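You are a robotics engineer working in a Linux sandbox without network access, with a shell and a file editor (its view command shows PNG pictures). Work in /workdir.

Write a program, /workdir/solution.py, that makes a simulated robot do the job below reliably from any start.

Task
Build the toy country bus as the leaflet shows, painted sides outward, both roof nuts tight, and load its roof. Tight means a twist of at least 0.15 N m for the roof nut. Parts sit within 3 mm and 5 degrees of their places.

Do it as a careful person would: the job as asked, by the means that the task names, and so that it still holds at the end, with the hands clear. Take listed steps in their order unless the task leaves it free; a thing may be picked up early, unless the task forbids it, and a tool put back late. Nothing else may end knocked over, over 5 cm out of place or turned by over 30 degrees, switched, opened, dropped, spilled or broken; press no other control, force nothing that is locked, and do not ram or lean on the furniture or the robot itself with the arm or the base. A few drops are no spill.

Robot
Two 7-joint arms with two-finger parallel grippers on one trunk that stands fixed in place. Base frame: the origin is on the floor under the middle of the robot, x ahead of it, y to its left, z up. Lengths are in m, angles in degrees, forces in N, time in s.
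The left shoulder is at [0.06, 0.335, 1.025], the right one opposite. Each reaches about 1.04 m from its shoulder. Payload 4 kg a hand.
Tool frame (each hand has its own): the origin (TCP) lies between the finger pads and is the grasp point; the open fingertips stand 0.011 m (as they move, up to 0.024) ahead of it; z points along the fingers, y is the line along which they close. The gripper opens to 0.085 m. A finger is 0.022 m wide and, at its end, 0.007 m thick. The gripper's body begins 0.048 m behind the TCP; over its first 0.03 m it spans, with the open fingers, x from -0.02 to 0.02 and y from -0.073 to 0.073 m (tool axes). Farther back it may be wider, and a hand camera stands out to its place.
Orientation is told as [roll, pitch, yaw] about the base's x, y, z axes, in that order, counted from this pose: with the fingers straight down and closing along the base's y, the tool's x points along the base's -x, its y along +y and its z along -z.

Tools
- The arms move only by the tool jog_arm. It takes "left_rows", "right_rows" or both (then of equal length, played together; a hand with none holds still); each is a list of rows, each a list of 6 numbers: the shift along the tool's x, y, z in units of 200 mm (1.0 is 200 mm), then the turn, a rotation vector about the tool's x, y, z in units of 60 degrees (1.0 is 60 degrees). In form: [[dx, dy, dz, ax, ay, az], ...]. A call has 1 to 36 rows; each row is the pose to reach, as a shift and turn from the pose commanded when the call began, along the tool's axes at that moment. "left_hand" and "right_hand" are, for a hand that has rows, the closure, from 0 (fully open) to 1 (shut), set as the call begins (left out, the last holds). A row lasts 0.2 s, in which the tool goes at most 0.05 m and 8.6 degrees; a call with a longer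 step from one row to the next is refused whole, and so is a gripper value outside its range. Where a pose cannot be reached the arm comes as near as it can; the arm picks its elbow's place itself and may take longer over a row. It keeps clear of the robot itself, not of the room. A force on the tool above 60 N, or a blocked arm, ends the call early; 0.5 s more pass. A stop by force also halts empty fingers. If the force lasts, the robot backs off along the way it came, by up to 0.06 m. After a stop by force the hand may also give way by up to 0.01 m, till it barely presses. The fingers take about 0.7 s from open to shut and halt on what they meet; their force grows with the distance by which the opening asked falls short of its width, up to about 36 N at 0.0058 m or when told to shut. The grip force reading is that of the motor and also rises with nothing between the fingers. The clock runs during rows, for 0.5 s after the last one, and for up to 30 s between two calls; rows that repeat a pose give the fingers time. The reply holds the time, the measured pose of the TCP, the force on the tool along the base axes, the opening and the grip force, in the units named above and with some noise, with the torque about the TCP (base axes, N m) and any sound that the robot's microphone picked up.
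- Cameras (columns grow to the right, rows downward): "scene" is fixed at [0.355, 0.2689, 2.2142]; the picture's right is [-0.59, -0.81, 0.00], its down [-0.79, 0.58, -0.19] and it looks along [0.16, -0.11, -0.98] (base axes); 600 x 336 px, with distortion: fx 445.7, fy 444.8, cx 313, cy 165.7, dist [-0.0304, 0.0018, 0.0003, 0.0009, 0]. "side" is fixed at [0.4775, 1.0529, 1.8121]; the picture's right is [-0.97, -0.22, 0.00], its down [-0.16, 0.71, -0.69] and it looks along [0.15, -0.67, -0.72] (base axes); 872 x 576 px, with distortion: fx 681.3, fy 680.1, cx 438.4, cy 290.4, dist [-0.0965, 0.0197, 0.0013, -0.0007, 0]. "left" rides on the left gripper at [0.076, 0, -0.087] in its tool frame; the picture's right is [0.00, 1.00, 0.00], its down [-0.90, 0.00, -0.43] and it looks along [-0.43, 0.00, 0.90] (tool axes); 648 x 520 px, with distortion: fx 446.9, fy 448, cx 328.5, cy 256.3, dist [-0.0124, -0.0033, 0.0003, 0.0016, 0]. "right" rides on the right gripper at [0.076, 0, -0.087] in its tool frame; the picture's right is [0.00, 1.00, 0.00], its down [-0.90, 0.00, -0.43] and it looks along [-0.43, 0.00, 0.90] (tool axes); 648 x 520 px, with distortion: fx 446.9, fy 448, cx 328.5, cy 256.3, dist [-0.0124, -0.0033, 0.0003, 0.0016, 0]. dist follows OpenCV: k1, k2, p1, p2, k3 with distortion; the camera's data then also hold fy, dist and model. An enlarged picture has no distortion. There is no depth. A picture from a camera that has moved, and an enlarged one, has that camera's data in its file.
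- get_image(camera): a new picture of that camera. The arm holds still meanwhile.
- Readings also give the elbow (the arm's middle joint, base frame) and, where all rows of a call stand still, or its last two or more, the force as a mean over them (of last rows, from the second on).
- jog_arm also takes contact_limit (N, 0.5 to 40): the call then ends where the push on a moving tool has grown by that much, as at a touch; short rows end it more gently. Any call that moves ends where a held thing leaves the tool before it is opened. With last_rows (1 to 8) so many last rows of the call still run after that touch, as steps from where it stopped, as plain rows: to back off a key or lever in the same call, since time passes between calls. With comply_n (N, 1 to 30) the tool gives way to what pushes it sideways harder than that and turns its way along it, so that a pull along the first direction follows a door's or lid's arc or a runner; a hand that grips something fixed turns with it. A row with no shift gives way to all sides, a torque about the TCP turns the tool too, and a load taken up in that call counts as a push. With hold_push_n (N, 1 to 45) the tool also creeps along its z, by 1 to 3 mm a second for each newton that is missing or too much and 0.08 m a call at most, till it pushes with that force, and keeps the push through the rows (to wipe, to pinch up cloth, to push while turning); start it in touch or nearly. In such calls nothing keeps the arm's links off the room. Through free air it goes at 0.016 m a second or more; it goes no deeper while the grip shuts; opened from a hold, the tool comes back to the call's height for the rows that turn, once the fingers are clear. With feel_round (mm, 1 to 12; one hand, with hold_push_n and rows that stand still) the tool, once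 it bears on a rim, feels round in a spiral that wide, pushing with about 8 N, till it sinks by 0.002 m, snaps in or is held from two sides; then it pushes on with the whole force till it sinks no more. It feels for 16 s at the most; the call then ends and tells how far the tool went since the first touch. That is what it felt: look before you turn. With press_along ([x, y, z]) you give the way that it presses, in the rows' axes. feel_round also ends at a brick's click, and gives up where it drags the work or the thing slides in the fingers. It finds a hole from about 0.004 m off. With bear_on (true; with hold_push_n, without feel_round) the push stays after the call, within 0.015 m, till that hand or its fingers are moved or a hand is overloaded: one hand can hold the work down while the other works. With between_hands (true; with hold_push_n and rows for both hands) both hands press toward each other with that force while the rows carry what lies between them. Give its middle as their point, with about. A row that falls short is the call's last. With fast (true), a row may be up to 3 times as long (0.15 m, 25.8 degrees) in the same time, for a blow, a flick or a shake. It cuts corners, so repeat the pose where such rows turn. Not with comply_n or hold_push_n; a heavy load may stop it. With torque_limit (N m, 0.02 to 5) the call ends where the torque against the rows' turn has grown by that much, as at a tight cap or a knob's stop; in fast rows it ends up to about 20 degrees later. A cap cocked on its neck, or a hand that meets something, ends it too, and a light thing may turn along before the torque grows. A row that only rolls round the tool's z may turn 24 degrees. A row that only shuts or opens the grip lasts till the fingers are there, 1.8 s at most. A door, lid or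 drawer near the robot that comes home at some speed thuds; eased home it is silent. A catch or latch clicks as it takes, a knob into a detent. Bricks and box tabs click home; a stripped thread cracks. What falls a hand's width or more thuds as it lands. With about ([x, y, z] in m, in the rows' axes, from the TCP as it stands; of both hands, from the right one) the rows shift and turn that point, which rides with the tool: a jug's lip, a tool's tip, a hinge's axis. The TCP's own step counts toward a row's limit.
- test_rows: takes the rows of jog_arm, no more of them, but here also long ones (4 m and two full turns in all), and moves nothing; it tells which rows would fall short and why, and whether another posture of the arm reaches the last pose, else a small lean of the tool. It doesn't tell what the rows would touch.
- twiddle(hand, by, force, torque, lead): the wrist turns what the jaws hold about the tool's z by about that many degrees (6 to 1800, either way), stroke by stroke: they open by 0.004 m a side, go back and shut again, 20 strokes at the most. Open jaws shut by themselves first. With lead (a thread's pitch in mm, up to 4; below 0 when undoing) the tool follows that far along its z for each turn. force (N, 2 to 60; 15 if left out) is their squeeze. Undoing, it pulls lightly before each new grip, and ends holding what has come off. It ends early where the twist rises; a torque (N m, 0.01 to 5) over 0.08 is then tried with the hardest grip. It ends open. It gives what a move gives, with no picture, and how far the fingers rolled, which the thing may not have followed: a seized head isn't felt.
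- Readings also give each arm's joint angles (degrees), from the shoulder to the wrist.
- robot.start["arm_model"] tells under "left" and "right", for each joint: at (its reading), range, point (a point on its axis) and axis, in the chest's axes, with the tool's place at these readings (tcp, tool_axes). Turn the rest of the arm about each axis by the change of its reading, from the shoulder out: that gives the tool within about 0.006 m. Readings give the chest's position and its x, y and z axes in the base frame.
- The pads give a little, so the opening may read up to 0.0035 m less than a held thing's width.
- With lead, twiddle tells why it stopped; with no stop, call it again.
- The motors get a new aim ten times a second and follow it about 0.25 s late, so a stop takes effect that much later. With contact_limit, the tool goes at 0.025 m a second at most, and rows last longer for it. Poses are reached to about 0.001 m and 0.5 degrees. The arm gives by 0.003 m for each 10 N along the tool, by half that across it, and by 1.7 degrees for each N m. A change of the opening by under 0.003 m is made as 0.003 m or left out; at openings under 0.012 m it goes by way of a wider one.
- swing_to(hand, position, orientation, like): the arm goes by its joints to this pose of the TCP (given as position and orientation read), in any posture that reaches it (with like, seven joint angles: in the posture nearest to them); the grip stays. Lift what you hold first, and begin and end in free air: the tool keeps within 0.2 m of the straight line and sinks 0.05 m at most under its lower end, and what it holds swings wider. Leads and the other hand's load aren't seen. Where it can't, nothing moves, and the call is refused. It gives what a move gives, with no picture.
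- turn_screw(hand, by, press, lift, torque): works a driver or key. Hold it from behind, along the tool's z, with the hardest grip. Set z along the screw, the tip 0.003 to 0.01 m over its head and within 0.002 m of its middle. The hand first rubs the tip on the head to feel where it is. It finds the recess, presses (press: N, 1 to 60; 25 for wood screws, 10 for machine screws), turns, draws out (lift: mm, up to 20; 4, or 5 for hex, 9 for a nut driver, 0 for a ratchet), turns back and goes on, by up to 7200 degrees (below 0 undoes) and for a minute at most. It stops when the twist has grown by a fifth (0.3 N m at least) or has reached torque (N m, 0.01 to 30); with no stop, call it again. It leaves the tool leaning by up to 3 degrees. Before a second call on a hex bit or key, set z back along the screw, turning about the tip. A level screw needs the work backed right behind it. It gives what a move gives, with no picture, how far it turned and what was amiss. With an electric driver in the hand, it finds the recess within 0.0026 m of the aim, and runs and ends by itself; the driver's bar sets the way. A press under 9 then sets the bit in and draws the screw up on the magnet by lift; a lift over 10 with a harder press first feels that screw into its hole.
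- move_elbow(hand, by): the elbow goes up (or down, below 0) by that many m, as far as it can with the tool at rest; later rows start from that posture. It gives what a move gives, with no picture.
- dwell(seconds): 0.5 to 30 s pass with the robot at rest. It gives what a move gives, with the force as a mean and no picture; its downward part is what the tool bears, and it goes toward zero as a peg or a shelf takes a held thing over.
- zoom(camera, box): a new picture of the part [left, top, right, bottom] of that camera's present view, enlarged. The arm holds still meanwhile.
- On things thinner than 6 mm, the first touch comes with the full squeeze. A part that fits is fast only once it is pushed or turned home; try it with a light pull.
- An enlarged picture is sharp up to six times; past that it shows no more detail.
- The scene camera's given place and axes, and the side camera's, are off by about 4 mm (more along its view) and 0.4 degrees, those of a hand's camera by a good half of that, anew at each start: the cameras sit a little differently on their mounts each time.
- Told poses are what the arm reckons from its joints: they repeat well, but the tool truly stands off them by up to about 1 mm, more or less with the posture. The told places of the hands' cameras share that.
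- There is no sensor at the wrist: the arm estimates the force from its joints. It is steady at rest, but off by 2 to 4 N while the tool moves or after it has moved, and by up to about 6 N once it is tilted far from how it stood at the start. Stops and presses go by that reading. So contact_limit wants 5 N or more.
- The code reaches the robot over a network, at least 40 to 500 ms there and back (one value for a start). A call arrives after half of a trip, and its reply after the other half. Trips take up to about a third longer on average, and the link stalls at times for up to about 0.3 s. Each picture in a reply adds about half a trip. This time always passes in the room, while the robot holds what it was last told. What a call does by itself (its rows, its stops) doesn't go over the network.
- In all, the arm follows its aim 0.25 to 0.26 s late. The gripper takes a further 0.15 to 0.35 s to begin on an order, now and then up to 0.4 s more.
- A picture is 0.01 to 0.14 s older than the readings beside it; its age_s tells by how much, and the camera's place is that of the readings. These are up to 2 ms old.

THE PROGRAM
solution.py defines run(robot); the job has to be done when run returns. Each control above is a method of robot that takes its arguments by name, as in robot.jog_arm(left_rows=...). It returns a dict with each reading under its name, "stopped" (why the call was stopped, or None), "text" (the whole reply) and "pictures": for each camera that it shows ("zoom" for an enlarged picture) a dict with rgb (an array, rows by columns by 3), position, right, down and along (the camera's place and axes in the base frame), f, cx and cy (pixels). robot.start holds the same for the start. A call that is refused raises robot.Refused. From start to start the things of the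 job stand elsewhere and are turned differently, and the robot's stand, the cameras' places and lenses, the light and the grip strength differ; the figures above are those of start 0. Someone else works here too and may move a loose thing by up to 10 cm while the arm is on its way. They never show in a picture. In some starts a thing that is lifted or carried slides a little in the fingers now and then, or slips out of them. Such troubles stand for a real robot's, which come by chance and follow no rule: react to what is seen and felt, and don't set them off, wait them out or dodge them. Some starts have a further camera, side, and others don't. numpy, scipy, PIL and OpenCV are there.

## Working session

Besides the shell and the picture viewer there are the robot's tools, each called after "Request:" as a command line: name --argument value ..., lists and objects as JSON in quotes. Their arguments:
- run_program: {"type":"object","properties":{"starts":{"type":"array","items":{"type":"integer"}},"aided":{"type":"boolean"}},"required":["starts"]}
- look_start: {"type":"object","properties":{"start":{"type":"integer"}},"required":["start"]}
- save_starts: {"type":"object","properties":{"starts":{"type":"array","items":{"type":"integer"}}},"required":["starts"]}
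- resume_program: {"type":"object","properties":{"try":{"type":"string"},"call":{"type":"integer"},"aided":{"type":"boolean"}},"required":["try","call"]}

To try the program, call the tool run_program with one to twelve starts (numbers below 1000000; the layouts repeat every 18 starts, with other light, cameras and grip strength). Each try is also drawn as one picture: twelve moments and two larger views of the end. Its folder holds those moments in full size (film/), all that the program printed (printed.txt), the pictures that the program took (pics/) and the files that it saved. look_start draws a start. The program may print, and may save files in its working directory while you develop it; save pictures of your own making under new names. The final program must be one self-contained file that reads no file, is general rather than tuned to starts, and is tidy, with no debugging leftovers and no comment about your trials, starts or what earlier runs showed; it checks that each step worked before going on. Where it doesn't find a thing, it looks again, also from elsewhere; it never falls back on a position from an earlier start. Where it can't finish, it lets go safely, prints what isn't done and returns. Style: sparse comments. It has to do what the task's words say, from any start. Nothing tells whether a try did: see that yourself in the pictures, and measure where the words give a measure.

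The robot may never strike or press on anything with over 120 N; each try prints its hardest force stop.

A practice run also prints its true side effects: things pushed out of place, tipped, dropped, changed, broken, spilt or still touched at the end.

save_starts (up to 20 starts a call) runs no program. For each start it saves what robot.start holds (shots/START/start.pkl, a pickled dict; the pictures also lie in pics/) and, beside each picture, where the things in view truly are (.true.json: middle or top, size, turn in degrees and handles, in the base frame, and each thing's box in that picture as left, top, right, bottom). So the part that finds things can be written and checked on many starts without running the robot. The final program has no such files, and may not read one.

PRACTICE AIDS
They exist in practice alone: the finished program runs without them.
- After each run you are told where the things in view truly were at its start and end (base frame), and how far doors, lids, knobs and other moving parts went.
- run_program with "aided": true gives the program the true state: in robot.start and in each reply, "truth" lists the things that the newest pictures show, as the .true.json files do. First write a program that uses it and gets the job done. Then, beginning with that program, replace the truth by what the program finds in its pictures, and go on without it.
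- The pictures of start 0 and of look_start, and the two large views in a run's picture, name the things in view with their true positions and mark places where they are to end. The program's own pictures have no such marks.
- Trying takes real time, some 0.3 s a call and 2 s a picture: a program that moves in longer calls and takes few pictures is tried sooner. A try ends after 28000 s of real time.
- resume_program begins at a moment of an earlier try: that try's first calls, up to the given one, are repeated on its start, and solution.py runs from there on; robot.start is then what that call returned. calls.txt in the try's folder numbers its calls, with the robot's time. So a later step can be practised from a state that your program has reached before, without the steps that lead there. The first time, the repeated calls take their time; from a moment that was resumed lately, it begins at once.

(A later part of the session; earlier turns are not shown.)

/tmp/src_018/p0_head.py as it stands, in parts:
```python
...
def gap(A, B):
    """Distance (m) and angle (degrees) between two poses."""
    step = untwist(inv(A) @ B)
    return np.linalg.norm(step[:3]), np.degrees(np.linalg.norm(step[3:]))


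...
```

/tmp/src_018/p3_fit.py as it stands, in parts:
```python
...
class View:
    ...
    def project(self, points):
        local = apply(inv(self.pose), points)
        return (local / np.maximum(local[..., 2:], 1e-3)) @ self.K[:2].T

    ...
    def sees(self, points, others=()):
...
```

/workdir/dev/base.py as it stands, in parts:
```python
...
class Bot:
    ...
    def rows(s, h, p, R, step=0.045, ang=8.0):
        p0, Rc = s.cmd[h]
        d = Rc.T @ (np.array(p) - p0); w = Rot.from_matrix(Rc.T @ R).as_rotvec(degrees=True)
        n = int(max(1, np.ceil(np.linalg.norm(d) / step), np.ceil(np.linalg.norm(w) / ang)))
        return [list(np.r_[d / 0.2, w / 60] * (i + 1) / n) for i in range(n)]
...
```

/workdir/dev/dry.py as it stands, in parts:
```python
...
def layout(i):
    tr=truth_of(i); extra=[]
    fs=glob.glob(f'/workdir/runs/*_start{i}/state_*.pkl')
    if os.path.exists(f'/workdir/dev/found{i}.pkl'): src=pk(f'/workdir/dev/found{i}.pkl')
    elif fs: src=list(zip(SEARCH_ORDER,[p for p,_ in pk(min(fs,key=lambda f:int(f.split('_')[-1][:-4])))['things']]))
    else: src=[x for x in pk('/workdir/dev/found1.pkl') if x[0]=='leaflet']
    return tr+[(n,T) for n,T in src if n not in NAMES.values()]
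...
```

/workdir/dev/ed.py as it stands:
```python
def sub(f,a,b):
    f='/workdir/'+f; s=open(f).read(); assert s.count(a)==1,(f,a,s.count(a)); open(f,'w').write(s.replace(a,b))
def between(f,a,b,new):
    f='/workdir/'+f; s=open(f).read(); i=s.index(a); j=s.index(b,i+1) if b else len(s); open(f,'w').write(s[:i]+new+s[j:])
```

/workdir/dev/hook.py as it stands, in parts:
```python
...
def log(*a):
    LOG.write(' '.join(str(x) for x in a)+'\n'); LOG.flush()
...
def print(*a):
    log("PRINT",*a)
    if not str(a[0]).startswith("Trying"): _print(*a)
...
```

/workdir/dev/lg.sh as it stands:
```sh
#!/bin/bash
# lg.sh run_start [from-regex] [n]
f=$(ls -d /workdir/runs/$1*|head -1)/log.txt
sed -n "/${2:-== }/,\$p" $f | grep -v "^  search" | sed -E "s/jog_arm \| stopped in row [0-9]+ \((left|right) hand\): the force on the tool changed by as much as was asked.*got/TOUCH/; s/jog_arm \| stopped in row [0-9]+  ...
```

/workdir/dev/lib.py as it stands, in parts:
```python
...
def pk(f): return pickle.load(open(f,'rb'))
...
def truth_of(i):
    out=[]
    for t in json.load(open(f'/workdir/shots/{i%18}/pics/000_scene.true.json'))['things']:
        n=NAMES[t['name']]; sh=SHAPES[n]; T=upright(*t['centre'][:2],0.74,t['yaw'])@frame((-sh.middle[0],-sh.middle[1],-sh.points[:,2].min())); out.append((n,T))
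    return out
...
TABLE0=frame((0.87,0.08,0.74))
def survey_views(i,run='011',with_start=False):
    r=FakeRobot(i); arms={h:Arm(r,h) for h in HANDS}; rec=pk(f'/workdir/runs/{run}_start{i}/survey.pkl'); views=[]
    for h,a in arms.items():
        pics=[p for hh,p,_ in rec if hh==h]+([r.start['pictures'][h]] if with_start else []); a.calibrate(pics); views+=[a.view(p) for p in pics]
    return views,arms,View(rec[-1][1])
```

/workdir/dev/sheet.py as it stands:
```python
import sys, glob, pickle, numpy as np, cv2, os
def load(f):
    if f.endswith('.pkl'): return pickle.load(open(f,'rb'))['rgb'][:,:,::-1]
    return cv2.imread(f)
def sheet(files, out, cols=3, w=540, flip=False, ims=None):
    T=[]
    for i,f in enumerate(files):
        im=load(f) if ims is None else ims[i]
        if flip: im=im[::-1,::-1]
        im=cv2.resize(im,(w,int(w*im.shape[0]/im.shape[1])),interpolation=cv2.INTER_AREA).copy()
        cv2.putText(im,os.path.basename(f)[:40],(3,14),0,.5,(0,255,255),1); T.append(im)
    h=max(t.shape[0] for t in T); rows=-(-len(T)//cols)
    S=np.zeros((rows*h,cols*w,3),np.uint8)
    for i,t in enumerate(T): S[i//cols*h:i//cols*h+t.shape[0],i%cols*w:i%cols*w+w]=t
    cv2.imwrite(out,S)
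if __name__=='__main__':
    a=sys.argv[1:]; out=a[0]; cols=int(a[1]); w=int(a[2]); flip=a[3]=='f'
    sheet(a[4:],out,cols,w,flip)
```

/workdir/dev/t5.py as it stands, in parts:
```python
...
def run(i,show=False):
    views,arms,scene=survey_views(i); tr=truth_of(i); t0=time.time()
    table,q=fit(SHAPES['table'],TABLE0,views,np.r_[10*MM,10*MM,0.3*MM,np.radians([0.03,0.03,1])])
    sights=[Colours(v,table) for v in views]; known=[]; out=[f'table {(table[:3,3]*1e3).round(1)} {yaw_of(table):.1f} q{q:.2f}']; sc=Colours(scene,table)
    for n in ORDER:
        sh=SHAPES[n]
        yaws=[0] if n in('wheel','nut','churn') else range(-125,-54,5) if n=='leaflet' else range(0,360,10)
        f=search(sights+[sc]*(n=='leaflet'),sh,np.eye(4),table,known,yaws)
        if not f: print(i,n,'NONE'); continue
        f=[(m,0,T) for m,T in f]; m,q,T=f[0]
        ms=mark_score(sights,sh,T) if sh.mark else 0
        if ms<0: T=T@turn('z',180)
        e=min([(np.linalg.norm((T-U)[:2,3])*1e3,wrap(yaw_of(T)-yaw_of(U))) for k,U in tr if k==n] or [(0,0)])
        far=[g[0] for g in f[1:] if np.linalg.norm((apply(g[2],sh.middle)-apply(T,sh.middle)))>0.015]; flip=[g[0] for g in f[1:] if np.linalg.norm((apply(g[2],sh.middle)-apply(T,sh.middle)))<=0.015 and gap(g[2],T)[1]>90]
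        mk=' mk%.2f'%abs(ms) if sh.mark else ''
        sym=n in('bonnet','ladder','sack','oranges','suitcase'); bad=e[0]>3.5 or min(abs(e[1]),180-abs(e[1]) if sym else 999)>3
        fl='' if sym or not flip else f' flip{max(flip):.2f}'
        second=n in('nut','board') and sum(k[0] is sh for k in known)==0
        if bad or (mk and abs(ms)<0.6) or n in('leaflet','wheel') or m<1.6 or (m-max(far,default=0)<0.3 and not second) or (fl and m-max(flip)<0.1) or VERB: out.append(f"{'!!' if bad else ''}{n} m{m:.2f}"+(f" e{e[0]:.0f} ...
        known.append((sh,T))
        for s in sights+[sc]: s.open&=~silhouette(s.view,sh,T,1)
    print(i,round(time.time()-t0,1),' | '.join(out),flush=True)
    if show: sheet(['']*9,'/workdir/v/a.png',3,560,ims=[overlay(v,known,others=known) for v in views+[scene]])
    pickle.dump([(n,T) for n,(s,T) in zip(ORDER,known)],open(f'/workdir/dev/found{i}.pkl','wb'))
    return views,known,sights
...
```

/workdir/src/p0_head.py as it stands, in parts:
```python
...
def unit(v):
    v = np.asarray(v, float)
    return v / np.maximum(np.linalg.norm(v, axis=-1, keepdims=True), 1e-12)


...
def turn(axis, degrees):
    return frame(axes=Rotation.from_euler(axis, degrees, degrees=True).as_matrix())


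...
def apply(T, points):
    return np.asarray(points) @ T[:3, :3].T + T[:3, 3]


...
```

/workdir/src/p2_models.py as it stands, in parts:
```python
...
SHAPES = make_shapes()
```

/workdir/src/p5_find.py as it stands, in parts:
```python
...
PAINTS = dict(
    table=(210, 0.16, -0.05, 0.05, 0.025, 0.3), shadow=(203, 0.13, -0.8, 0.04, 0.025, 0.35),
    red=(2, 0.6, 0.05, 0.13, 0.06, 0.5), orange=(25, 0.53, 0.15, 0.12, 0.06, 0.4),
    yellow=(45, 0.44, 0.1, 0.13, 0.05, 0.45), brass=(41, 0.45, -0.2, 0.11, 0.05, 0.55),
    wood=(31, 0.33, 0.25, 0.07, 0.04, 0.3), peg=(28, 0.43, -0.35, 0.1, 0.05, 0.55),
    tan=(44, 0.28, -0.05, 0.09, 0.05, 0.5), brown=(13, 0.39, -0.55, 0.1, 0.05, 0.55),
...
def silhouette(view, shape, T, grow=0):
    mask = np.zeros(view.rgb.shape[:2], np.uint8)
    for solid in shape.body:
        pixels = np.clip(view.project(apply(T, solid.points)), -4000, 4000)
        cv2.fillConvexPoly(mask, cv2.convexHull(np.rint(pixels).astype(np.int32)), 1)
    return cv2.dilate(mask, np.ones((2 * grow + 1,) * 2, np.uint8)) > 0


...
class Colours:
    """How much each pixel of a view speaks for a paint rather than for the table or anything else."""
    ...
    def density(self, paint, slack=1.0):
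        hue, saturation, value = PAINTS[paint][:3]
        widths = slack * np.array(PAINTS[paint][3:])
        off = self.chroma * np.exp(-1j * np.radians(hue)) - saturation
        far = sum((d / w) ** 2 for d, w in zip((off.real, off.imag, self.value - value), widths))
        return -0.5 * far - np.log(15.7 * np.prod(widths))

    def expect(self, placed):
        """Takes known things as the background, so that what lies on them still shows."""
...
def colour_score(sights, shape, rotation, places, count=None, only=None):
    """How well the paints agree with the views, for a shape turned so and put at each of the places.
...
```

View /workdir/v/s.jpg

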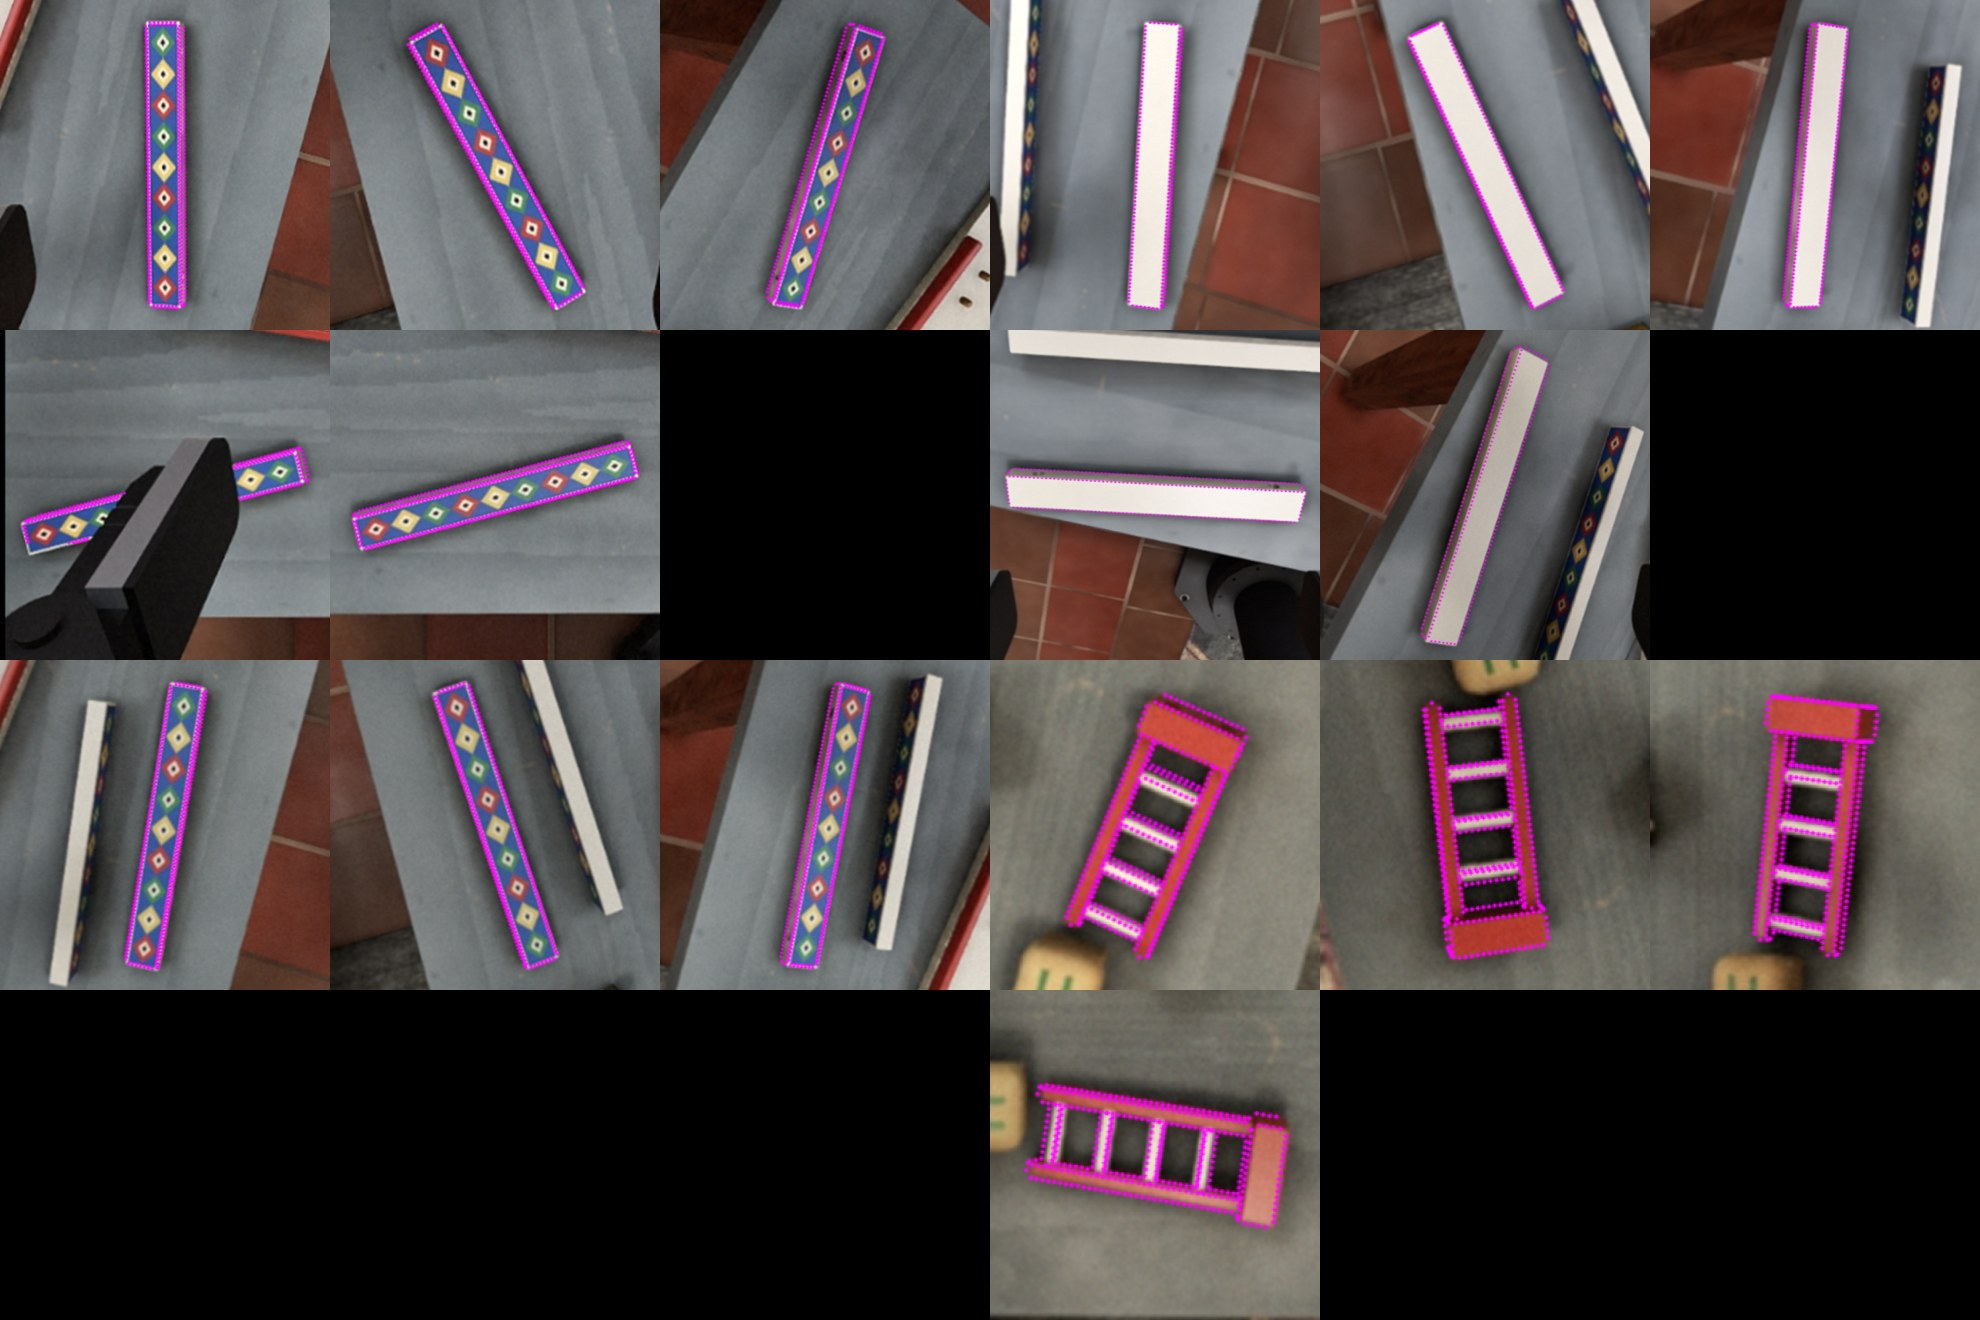

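```bash
cd /workdir/dev; sed -i 's/table,q=fit(SHAPES/table,q,_=fit(SHAPES/' t5.py; sed -i 's/^    pickle.dump(.*found{i}.*$//' t5.py; export OMP_NUM_THREADS=1 OPENBLAS_NUM_THREADS=1; (python3 t5.py 1 2 3 6 & python3 t5.py 7 10 13 17; wait) 2>&1 | cut -c1-420
```

```text
7 51.1 table [870.7  80.1 740. ] 0.1 q0.87 | leaflet m1.92 far1.56 | tailboard m1.68 far0.62 flip1.47 mk0.25 | windscreen m2.05 far0.00 flip2.00 mk0.82 | board m2.21 far1.94 flip1.69 mk1.32 | crest m2.16 far0.00 flip2.16 mk0.71 | wheel m2.01 far1.27
1 51.7 table [870.2  78.9 739.7] -0.0 q0.85 | leaflet m2.08 far1.13 | !!windscreen m1.94 e1/-179 far0.00 flip1.94 mk0.08 | wheel m1.91 far1.30
10 47.2 table [871.   79.8 739.6] -0.1 q0.87 | leaflet m2.05 far1.49 | !!windscreen m1.92 e1/180 far0.00 flip1.92 mk0.11 | wheel m1.82 far1.35
2 48.7 table [869.8  80.9 739.6] -0.1 q0.87 | leaflet m2.09 far1.50 | tailboard m1.69 far0.00 flip1.43 mk0.09 | !!windscreen m1.91 e2/-180 far0.68 flip1.91 mk0.11 | wheel m1.93 far1.36
13 48.8 table [870.4  78.2 739.9] -0.1 q0.86 | leaflet m2.11 far1.22 | tailboard m1.83 far0.00 flip1.55 mk0.58 | windscreen m1.99 far0.00 flip1.93 mk0.24 | wheel m1.87 far1.51
3 49.0 table [870.7  79.2 739.9] 0.1 q0.87 | leaflet m1.61 far1.30 | windscreen m1.92 far0.64 flip1.86 mk0.24 | wheel m2.00 far1.27
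17 49.3 table [869.7  81.  740. ] -0.1 q0.82 | leaflet m1.90 far1.83 | windscreen m1.99 far0.00 flip1.92 mk0.62 | wheel m1.92 far1.49
6 50.9 table [870.7  80.2 739.9] -0.1 q0.85 | leaflet m1.97 far1.41 | tailboard m1.76 far0.00 flip1.47 mk0.40 | windscreen m2.15 far0.00 flip2.07 mk0.96 | wheel m2.01 far1.35
```

```bash
cd /workdir/dev; ls /tmp/src_018; diff /tmp/src_018/p5_find.py ../src/p5_find.py | head -90; grep -h "mark" ../runs/01[4-8]*/log.txt | tr '\n' ' ' | sed 's/mark//g; s/  */ /g'
```

```text
p0_head.py
p1_shapes.py
p2_models.py
p3_fit.py
p4_arm.py
p5_find.py
p6_plan.py
p7_bench.py
p8_job.py
27a28,44
> def render(view, placed):
>     """For each pixel, the distance to the nearest of the placed shapes and its paint there."""
>     rays = unit(np.insert(np.indices(view.size).T, 2, 1, -1) @ (view.pose[:3, :3] @ inv(view.K)).T)
>     depth, paints = np.full(rays.shape[:2], np.inf), np.full(rays.shape[:2], '', '<U9')
>     for shape, T in placed:
>         for solid in shape.solids:
>             pixels = np.clip(view.project(apply(T, solid.points)), 0, view.size).astype(int)
>             window = tuple(map(slice, pixels.min(0)[::-1], pixels.max(0)[::-1] + 1))
>             normals = solid.planes[:, :3] @ T[:3, :3].T
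>             rate = rays[window] @ normals.T + 1e-12
>             reach = (normals @ (T[:3, 3] - view.eye) - solid.planes[:, 3]) / rate
>             enter, leave = np.where(rate < 0, reach, 0).max(-1), np.where(rate > 0, reach, np.inf).min(-1)
>             hit = enter < np.minimum(leave, depth[window])
>             depth[window][hit], paints[window][hit] = enter[hit], solid.paint or 'paper'
>     return depth, paints
> 
> 
46a64
>         self.depth = np.full(self.open.size, np.inf)
57c75
<         self.plain = TABLE_TONE @ np.exp(2j * np.pi * np.arange(3) / 3)
---
>         self.plain = np.abs(self.chroma - TABLE_TONE @ np.exp(2j * np.pi * np.arange(3) / 3)) < 0.12
61,62c79,81
<     def density(self, paint):
<         hue, saturation, value, *widths = PAINTS[paint]
---
>     def density(self, paint, slack=1.0):
>         hue, saturation, value = PAINTS[paint][:3]
>         widths = slack * np.array(PAINTS[paint][3:])
66a86,99
>     def expect(self, placed):
>         """Takes known things as the background, so that what lies on them still shows."""
>         depth, paints = render(self.view, placed)
>         self.depth = depth.ravel()
>         self.ground |= np.isfinite(depth)
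>         self.open &= self.ground
>         for paint in set(np.unique(paints)) - {''}:
>             region = cv2.dilate((paints == paint).astype(np.uint8), np.ones((5, 5), np.uint8)) > 0
>             if paint in PAINTS and paint != 'paper':
>                 density = np.where(region, self.density(paint, 1.3) + 1, -np.inf)
>                 self.rest, self.plain = np.logaddexp(self.rest, density), self.plain | (density > -1)
>             else:
>                 self.open &= ~region
> 
70c103
<                 odds = np.minimum(-self.evidence(paint[4:]), -self.evidence('table'))
---
>                 odds = np.minimum(-self.evidence(paint[4:]), -np.tanh(np.log(np.exp(self.rest.ravel()) - 0.13) / 2))
72c105
<                 odds = np.tanh((self.density(paint) - (0 if paint == 'table' else self.rest)).ravel() / 2)
---
>                 odds = np.tanh((self.density(paint) - self.rest).ravel() / 2)
81c114,115
<         return index, inside & self.open.ravel()[index]
---
>         ahead = ((points - self.view.eye) ** 2).sum(-1) < (self.depth[index] + 3 * MM) ** 2
>         return index, inside & ahead & self.open.ravel()[index]
110c144
<         total, weight = total + (np.abs(sight.chroma[ring] - sight.plain) < 0.12).sum() * 2 - ring.sum(), weight + ring.sum()
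---
>         total, weight = total + sight.plain[ring].sum() * 2 - ring.sum(), weight + ring.sum()
156a191,195
> def rate(sights, shape, T, quality):
>     """The merit of a pose, from the quality of its edges, its colours and its surroundings."""
>     return quality + colour_score(sights, shape, T[:3, :3], T[None, :3, 3])[1][0] + 0.5 * apron_score(sights, shape, T)
> 
> 
158c197
<     """Fits a guessed pose to the edges and rates it by them, its colours and its surroundings."""
---
>     """Fits a guessed pose on the table to the edges, and rates it."""
163,164c202
<     colours = colour_score(sights, shape, T[:3, :3], T[None, :3, 3])[1][0]
<     return quality + colours + 0.5 * apron_score(sights, shape, T), T
---
>     return rate(sights, shape, T, quality), T
182a221,303
> 
> 
> def blobs(sights, shape, relief, table):
>     """The places, on the table or on top of things, where the shape's paints show in several views."""
>     paints, step = list(shape.skin[2]), 5 * MM
>     grid = table_grid(table, step, 0)[:, :, None] + np.arange(0.5, 40)[:, None] * step * UP
>     low = relief.lift(grid[..., None, :]) > -40 * MM
>     for paint in (p for p in sorted(set(paints)) if paints.count(p) > 0.15 * len(paints)):
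>         total, weight = 0, 0.7
>         for sight in sights:
>             index, usable = sight.index(grid[low])
 not blue 1.07 black -0.06 black 1.17 not cream 1.51 not cream 1.32 not green 0.66 not green 1.6 not cream 0.59 not cream 0.75 not blue 0.4 not blue 0.77 black 0.11 black 1.05 not cream 1.28 not cream 0.8 not green 1.46 not blue 0.61 not blue 0.6 black 0.67 black 0.99 not cream 1.22 not cream 1.55 not green 1.27 not blue 0.86 black 0.67 black 0.84 not cream 1.43 not cream 1.13 not green 1.65 not blue 0.85 black 0.28 black 0.9 not cream 1.47 not cream 1.37 not green 0.82 not blue 0.93 black -0.16 black 1.02 not cream 1.28 not cream 0.91 not green 0.82 not cream 0.68 not cream 1.68 not blue 0.2 not blue 0.41 black 0.87 not cream 1.45 not cream 1.16 not green 1.51 not blue 0.85 black 0.87 not cream 1.36 not cream 1.4 not green 0.67 not green 1.52 not cream 0.24 not cream 0.34 not blue 0.84 black 0.3 black 0.87 not cream 1.44 not cream 1.34 not green 0.82 not blue 0.19 not blue 0.44 black 0.82 not cream 1.44 not cream 1.16 not green 1.52 
```

```bash
cd /workdir/dev; cat > t10.py <<'EOF'
from lib import *
kind=sys.argv[1]; rows=[]
for i in (2,7,6,13):
    views,arms,scene=survey_views(i); known=pk(f'found{i}.pkl'); T=[T for n,T in known if n==kind][0]; sh=SHAPES[kind]
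    ims=[]
    for side in (1,-1):
        n=T[:3,0]*side; c=apply(T,sh.middle)
        vs=sorted([v for v in views if v.sees(apply(T,sh.points)).mean()>0.6],key=lambda v:-(unit(v.eye-c)@n))[:2]
        for v in vs:
            p=v.project(c); M=np.array([[2.5,0,160-2.5*p[0]],[0,2.5,160-2.5*p[1]]]); im=cv2.warpAffine(v.rgb[:,:,::-1],M,(320,320),flags=cv2.INTER_CUBIC)
            cv2.putText(im,f'{i} {side} {unit(v.eye-c)@n:.2f}',(5,20),0,0.6,(0,255,255),2); ims.append(im)
    while len(ims)<4: ims.append(ims[0]*0)
    rows.append(np.hstack(ims))
cv2.imwrite('/workdir/v/s.jpg',np.vstack(rows),[1,88])
EOF
python3 t10.py tailboard
```

```text
(no output)
```

View /workdir/v/s.jpg

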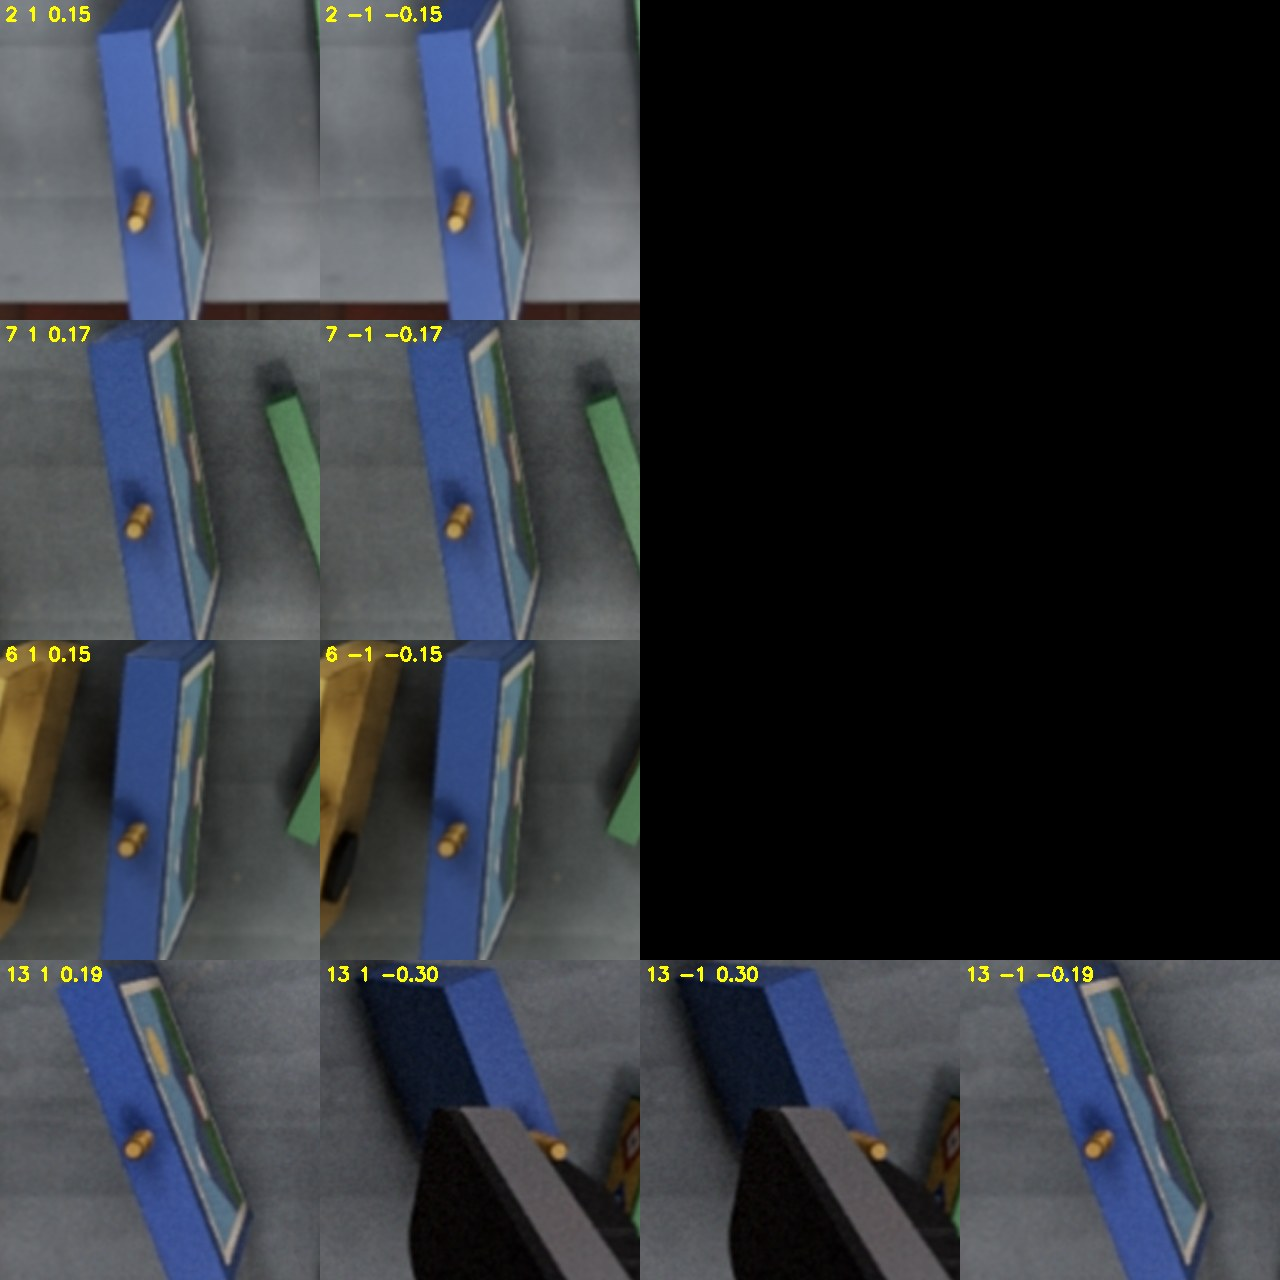

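```bash
cd /workdir/dev; cat > t11.py <<'EOF'
from lib import *
def variant(k):
    def evidence(self,paint):
        key=(paint,k)
        if key not in self.maps:
            if paint.startswith('not '):
                hue,sat,val,ws,wh,wv=PAINTS[paint[4:]]
                off=(self.chroma*np.exp(-1j*np.radians(hue))-sat).ravel()
                far=np.hypot(off.real/ws,off.imag/wh)
                nt=-np.tanh(np.log(np.exp(self.rest.ravel())-0.13)/2)
                odds=[np.minimum(-evidence(self,paint[4:]),nt),np.minimum(np.tanh(far-2.5),nt),np.tanh(far-2.5),np.tanh(far-2)][k]
            else: odds=np.tanh((self.density(paint)-self.rest).ravel()/2)
            self.maps[key]=odds.astype(np.float32)
        return self.maps[key]
    return evidence
for i in (1,2,3,6,7,10,13,17):
    views,arms,scene=survey_views(i); known=pk(f'found{i}.pkl'); tr=truth_of(i); out=[]
    for n,T in known:
        if n in('tailboard','board','crest'):
            U=min([U for k,U in tr if k==n],key=lambda U:gap(U,T)[0])
            if gap(U,T)[1]>90: T=T@turn('z',180)
            sights=[Colours(v,TABLE0) for v in views]
            for s in sights:
                for m,W in known:
                    if gap(W,T)[0]>0.001: s.open&=~silhouette(s.view,SHAPES[m],W,1)
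            r=[]
            for k in range(4):
                Colours.evidence=variant(k); sh=SHAPES[n]
                r.append('%.1f/%.1f'%tuple(colour_score(sights,sh,W[:3,:3],W[None,:3,3],only=sh.mark)[1][0] for W in (T,T@turn('z',180))))
            out.append(n[:2]+' '+' '.join(r))
    print(i,' | '.join(out),flush=True)
EOF
python3 t11.py
```

```text
1 ta 0.2/-0.8 0.2/-0.8 0.5/-0.8 0.6/-0.7 | bo 0.5/-0.9 0.5/-0.8 0.6/-0.8 0.7/-0.6 | bo 0.6/-0.8 0.6/-0.8 0.8/-0.8 0.8/-0.7 | cr 0.6/-0.7 0.6/-0.8 0.6/-0.8 0.6/-0.6
2 ta 0.1/-0.0 0.2/-0.0 0.5/-0.0 0.7/-0.0 | bo 0.7/-0.8 0.6/-0.8 0.7/-0.8 0.7/-0.8 | bo 0.5/-0.5 0.5/-0.8 0.6/-0.8 0.7/-0.8 | cr 0.3/-0.8 0.3/-0.7 0.3/-0.7 0.4/-0.5
3 ta 0.1/-0.7 0.3/-0.7 0.4/-0.7 0.6/-0.6 | bo 0.6/-0.8 0.6/-0.8 0.7/-0.8 0.8/-0.7 | bo 0.7/-0.8 0.6/-0.8 0.8/-0.8 0.8/-0.8 | cr -0.0/-0.7 -0.0/-0.7 -0.0/-0.7 -0.0/-0.5
6 ta 0.1/-0.3 0.3/-0.3 0.4/-0.3 0.6/-0.3 | bo 0.7/-0.7 0.7/-0.8 0.8/-0.8 0.8/-0.7 | bo 0.5/-0.8 0.5/-0.8 0.7/-0.8 0.7/-0.6 | cr 0.7/-0.8 0.7/-0.8 0.7/-0.8 0.8/-0.6
7 ta -0.0/-0.2 0.2/-0.2 0.5/-0.2 0.6/-0.2 | bo 0.7/-0.7 0.6/-0.8 0.7/-0.8 0.8/-0.8 | bo 0.6/-0.7 0.5/-0.8 0.7/-0.8 0.7/-0.7 | cr 0.0/-0.7 0.0/-0.7 0.0/-0.7 0.0/-0.6
10 ta 0.3/-0.8 0.3/-0.7 0.6/-0.7 0.7/-0.7 | bo 0.5/-0.8 0.4/-0.8 0.6/-0.8 0.6/-0.7 | bo 0.6/-0.7 0.6/-0.8 0.7/-0.8 0.8/-0.8 | cr -0.0/-0.8 -0.0/-0.8 -0.0/-0.8 -0.0/-0.7
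13 ta 0.1/-0.5 0.2/-0.5 0.4/-0.5 0.6/-0.4 | bo 0.4/-0.8 0.4/-0.7 0.6/-0.7 0.6/-0.4 | bo 0.7/-0.1 0.7/-0.1 0.8/-0.1 0.8/-0.1 | cr 0.7/-0.8 0.7/-0.8 0.7/-0.8 0.7/-0.7
17 ta 0.1/-0.6 0.2/-0.6 0.4/-0.6 0.6/-0.6 | bo 0.6/-0.7 0.6/-0.8 0.7/-0.8 0.8/-0.7 | bo 0.5/-0.8 0.4/-0.8 0.5/-0.8 0.6/-0.6 | cr 0.6/-0.8 0.6/-0.8 0.6/-0.8 0.6/-0.7
```

```bash
cd /workdir/dev; python3 - <<'EOF'
from ed import *
between('src/p5_find.py',"    def density(self, paint","    def expect(",'''    def offsets(self, paint):
        """How many spreads each pixel lies from a paint in saturation, hue and brightness."""
        hue, saturation, value, *widths = PAINTS[paint]
        off = self.chroma * np.exp(-1j * np.radians(hue)) - saturation
        return [d / w for d, w in zip((off.real, off.imag, self.value - value), widths)]

    def density(self, paint, slack=1.0):
        return -0.5 * sum((d / slack) ** 2 for d in self.offsets(paint)) - np.log(15.7 * slack ** 3 * np.prod(PAINTS[paint][3:]))

''')
between('src/p5_find.py',"            if paint.startswith('not '):","        return self.maps[paint]",'''            if paint.startswith('not '):
                odds = np.minimum(np.hypot(*self.offsets(paint[4:])[:2]) - 2.5, -np.log(np.exp(self.rest) - 0.13) / 2)
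            else:
                odds = (self.density(paint) - self.rest) / 2
            self.maps[paint] = np.tanh(odds).ravel().astype(np.float32)
''')
EOF
export OMP_NUM_THREADS=1 OPENBLAS_NUM_THREADS=1; (python3 t9.py a b; python3 t5.py 2 ) > /tmp/a.txt 2>&1 & (python3 t9.py c d; python3 t5.py 7) > /tmp/b.txt 2>&1; wait; grep -hv "^\[" /tmp/a.txt /tmp/b.txt | cut -c1-300
```

```text
a board m2.26 (601.8 485.2 746.1) (0.0 -1.0 0.0) -75 was (567.3 476.2 740.1) -83 t 2.1 1.4 18.9
b board m2.45 (558.2 427.4 745.8) (-0.0 1.0 0.0) -80 was (567.3 429.4 739.8) -80 t 0.5 0.7 21.6
2 52.9 table [869.8  80.9 739.6] -0.1 q0.87 | leaflet m2.09 far1.50 | tailboard m1.77 far0.79 flip1.43 mk0.25 | !!windscreen m1.91 e2/-180 far0.68 flip1.91 mk0.11 | wheel m1.93 far1.36
c board m2.17 (588.5 440.1 746.0) (-0.0 -1.0 -0.0) -86 was (579.2 440.1 739.9) -85 t 1.8 1.3 22.3
d ladder m2.01 (594.5 -343.1 750.9) (1.0 -0.0 -0.1) 65 was (582.3 -376.4 739.8) -84 t 1.8 1.0 12.4
7 52.7 table [870.7  80.1 740. ] 0.1 q0.87 | leaflet m1.92 far1.56 | tailboard m1.77 far0.62 flip1.47 mk0.44 | windscreen m2.05 far0.00 flip2.00 mk0.82 | board m2.21 far1.93 flip1.67 mk1.37 | crest m2.16 far0.00 flip2.16 mk0.72 | wheel m2.01 far1.27
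```

```bash
cd /workdir; W=330 dev/lg.sh 018_start47 "== .* nut" 50; grep -A3 "twiddle" runs/018_start41/log.txt | cut -c1-300 | head -40
```

```text
== #350 t537 cpu84 nut
 #350 t537 take nut m1.5 right w25 o37 at (0.0 0.0 26.5) yaw 145>210 lean (-0.0 -0.0) ease 19 6 from (764.3 -374.4) to (621.1 61.4)
 #354 fit nut q0.91 (-1.1 0.3 0.4)(0.0 0.0 -0.0)
 misfit take (0.4 1.1)
 #358 gripped 24.0 (-0.1 0.0 -0.5)(0.0 -0.0 0.0)
 #362 fit nut held q0.93 (-0.1 -0.0 -0.0)(-0.1 0.1 0.0)
 #362 fit roof q0.90 (-1.1 -0.5 0.2)(-0.0 -0.0 -0.0)
 misfit line_up (19.0 1.3)
 #365 fit nut held q0.93 (-0.0 -0.0 -0.0)(-0.1 0.1 0.0)
 #365 fit roof q0.89 (-0.0 -0.1 -0.2)(-0.0 -0.0 0.0)
 misfit line_up (11.8 0.8)
 #368 twiddle | fingers rolled: 880.0 / strokes: 6 [[0.4, 0.5, 1.5]]
 #369 fit roof q0.89 (-0.1 -0.3 -0.2)(-0.1 0.0 0.3)
 #371 twiddle | fingers rolled: 900.0 / strokes: 6 [[0.5, 2.0, 1.9]]
 #372 fit roof q0.91 (-0.1 0.8 -0.1)(-0.0 0.0 0.3)
 #374 twiddle | fingers rolled: 373.0 / strokes: 5 / stopped: the twist at the wrist rose to the torque asked for [[-0.2, -0.3, -0.3]]
 #375 fit roof q0.90 (-0.4 -0.6 0.1)(-0.0 -0.0 -0.0)
 #377 twiddle | fingers rolled: 2.0 / strokes: 2 / stopped: the twist at the wrist rose to the torque asked for [[2.1, 0.3, 1.1]]
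 #378 fit roof q0.90 (-0.2 -0.0 -0.1)(-0.0 -0.0 -0.0)
 #380 fit roof q0.90 (0.2 0.1 0.4)(0.0 -0.0 -0.0)
 #380 fit nut q0.95 (0.1 -0.2 0.1)(-0.0 0.1 0.0)
 misfit check (0.1 0.2)
== #380 t767 cpu86 nut
 #380 t767 take nut m2.2 right w25 o37 at (0.0 0.0 26.5) yaw 147>271 lean (0.0 -0.0) ease 21 95 from (762.5 -303.5) to (621.4 -146.3)
 #383 fit nut q0.85 (-0.9 -0.0 0.5)(0.0 0.0 -0.0)
 misfit take (0.5 0.9)
 #387 gripped 25.2 (0.4 0.0 0.4)(0.0 0.1 0.0)
 #391 fit nut held q0.94 (-0.1 -0.1 0.0)(-0.1 -0.0 0.0)
 #391 fit roof q0.97 (-0.3 0.2 0.1)(0.0 0.0 0.0)
 misfit line_up (18.5 2.2)
 #394 fit nut held q0.96 (-0.0 -0.1 -0.1)(-0.1 -0.0 0.0)
 #394 fit roof q0.97 (0.1 0.0 -0.0)(0.0 0.0 0.0)
 misfit line_up (10.9 0.1)
 #395 TOUCH [[0.3, 1.2, 2.3]]
 #396 twiddle | fingers rolled: 970.0 / strokes: 6 [[0.5, 0.3, 1.2]]
 #397 fit roof q0.93 (-0.2 -0.1 0.2)(0.0 0.0 -0.1)
 #399 twiddle | fingers rolled: 720.0 / strokes: 5 [[0.5, 0.7, 0.6]]
 #400 fit roof q0.89 (0.1 -0.0 -0.1)(0.0 0.0 0.1)
 #402 twiddle | fingers rolled: 490.0 / strokes: 5 / stopped: the twist at the wrist rose to the torque asked for [[0.1, 0.0, 0.7]]
 #403 fit roof q0.94 (-0.7 0.4 0.1)(-0.0 0.0 0.0)
 #405 twiddle | fingers rolled: 2.0 / strokes: 2 / stopped: the twist at the wrist rose to the torque asked for [[-0.8, 1.3, 0.0]]
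 #406 fit roof q0.94 (1.0 -0.2 -0.3)(0.0 -0.0 0.1)
 #408 fit roof q0.93 (0.0 0.0 -0.1)(-0.0 -0.0 -0.1)
 #408 fit nut q0.95 (-1.1 0.1 0.2)(0.0 0.0 0.0)
 misfit check (0.2 1.1)
== #408 t985 cpu88 ladder
 #408 t985 take ladder m3.2 right w38 o50 at (5.0 0.0 97.5) yaw 106>91 lean (4.8 1.4) ease 142 95 from (608.9 -379.0) to (648.0 -178.4)
 #411 fit ladder q0.90 (-0.9 0.5 -0.4)(0.0 -0.0 -0.2)
 misfit take (-0.4 1.1)
 #415 gripped 38.0 (0.8 0.0 0.5)(0.0 0.4 0.0)
   #363 twiddle | fingers rolled: 880.0 / strokes: 6 [[-2.2, -0.7, 0.7]]
   #364 fit roof q0.92 (0.3 0.3 -0.5)(-0.0 0.0 0.2)
   #366 twiddle | fingers rolled: 720.0 / strokes: 5 [[-1.4, 0.8, 1.0]]
   #367 fit roof q0.91 (-0.4 -0.1 0.0)(-0.0 0.0 -0.1)
   #369 twiddle | fingers rolled: 553.0 / strokes: 6 / stopped: the twist at the wrist rose to the torque asked for [[-3.1, -0.9, -0.5]]
   #370 fit roof q0.91 (0.3 -0.5 0.3)(0.0 0.0 0.4)
   #372 twiddle | fingers rolled: 2.0 / strokes: 2 / stopped: the twist at the wrist rose to the torque asked for [[-0.4, -0.2, 0.4]]
   #373 fit roof q0.92 (0.0 -0.2 -0.1)(-0.0 -0.0 0.1)
   #375 fit roof q0.93 (-0.1 0.3 0.1)(-0.0 -0.0 0.0)
   #375 fit nut q0.96 (0.4 0.1 0.0)(-0.0 0.1 0.0)
--
   #406 twiddle | fingers rolled: 970.0 / strokes: 6 [[-0.4, 1.1, -0.9]]
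   #407 fit roof q0.93 (0.5 0.3 0.5)(-0.0 0.0 -0.0)
   #409 twiddle | fingers rolled: 720.0 / strokes: 5 [[-1.6, 1.2, -1.1]]
   #410 fit roof q0.93 (-0.3 -0.0 0.1)(0.0 0.0 -0.2)
   #412 twiddle | fingers rolled: 490.0 / strokes: 5 / stopped: the twist at the wrist rose to the torque asked for [[-1.7, 0.3, 0.3]]
   #413 fit roof q0.95 (-0.4 -0.0 -0.1)(0.0 0.0 0.4)
   #415 twiddle | fingers rolled: 2.0 / strokes: 2 / stopped: the twist at the wrist rose to the torque asked for [[-1.9, -0.6, -0.4]]
   #416 fit roof q0.97 (0.1 -0.0 0.1)(0.0 0.0 0.0)
PRINT Trying again: the nut did not come down tight.
 #416 t945 take nut m2.3 right w25 o37 at (-0.0 0.0 26.5) yaw 271>271 lean (0.0 -0.0) ease 98 99 from (618.3 -149.9) to (618.8 -149.9)
```

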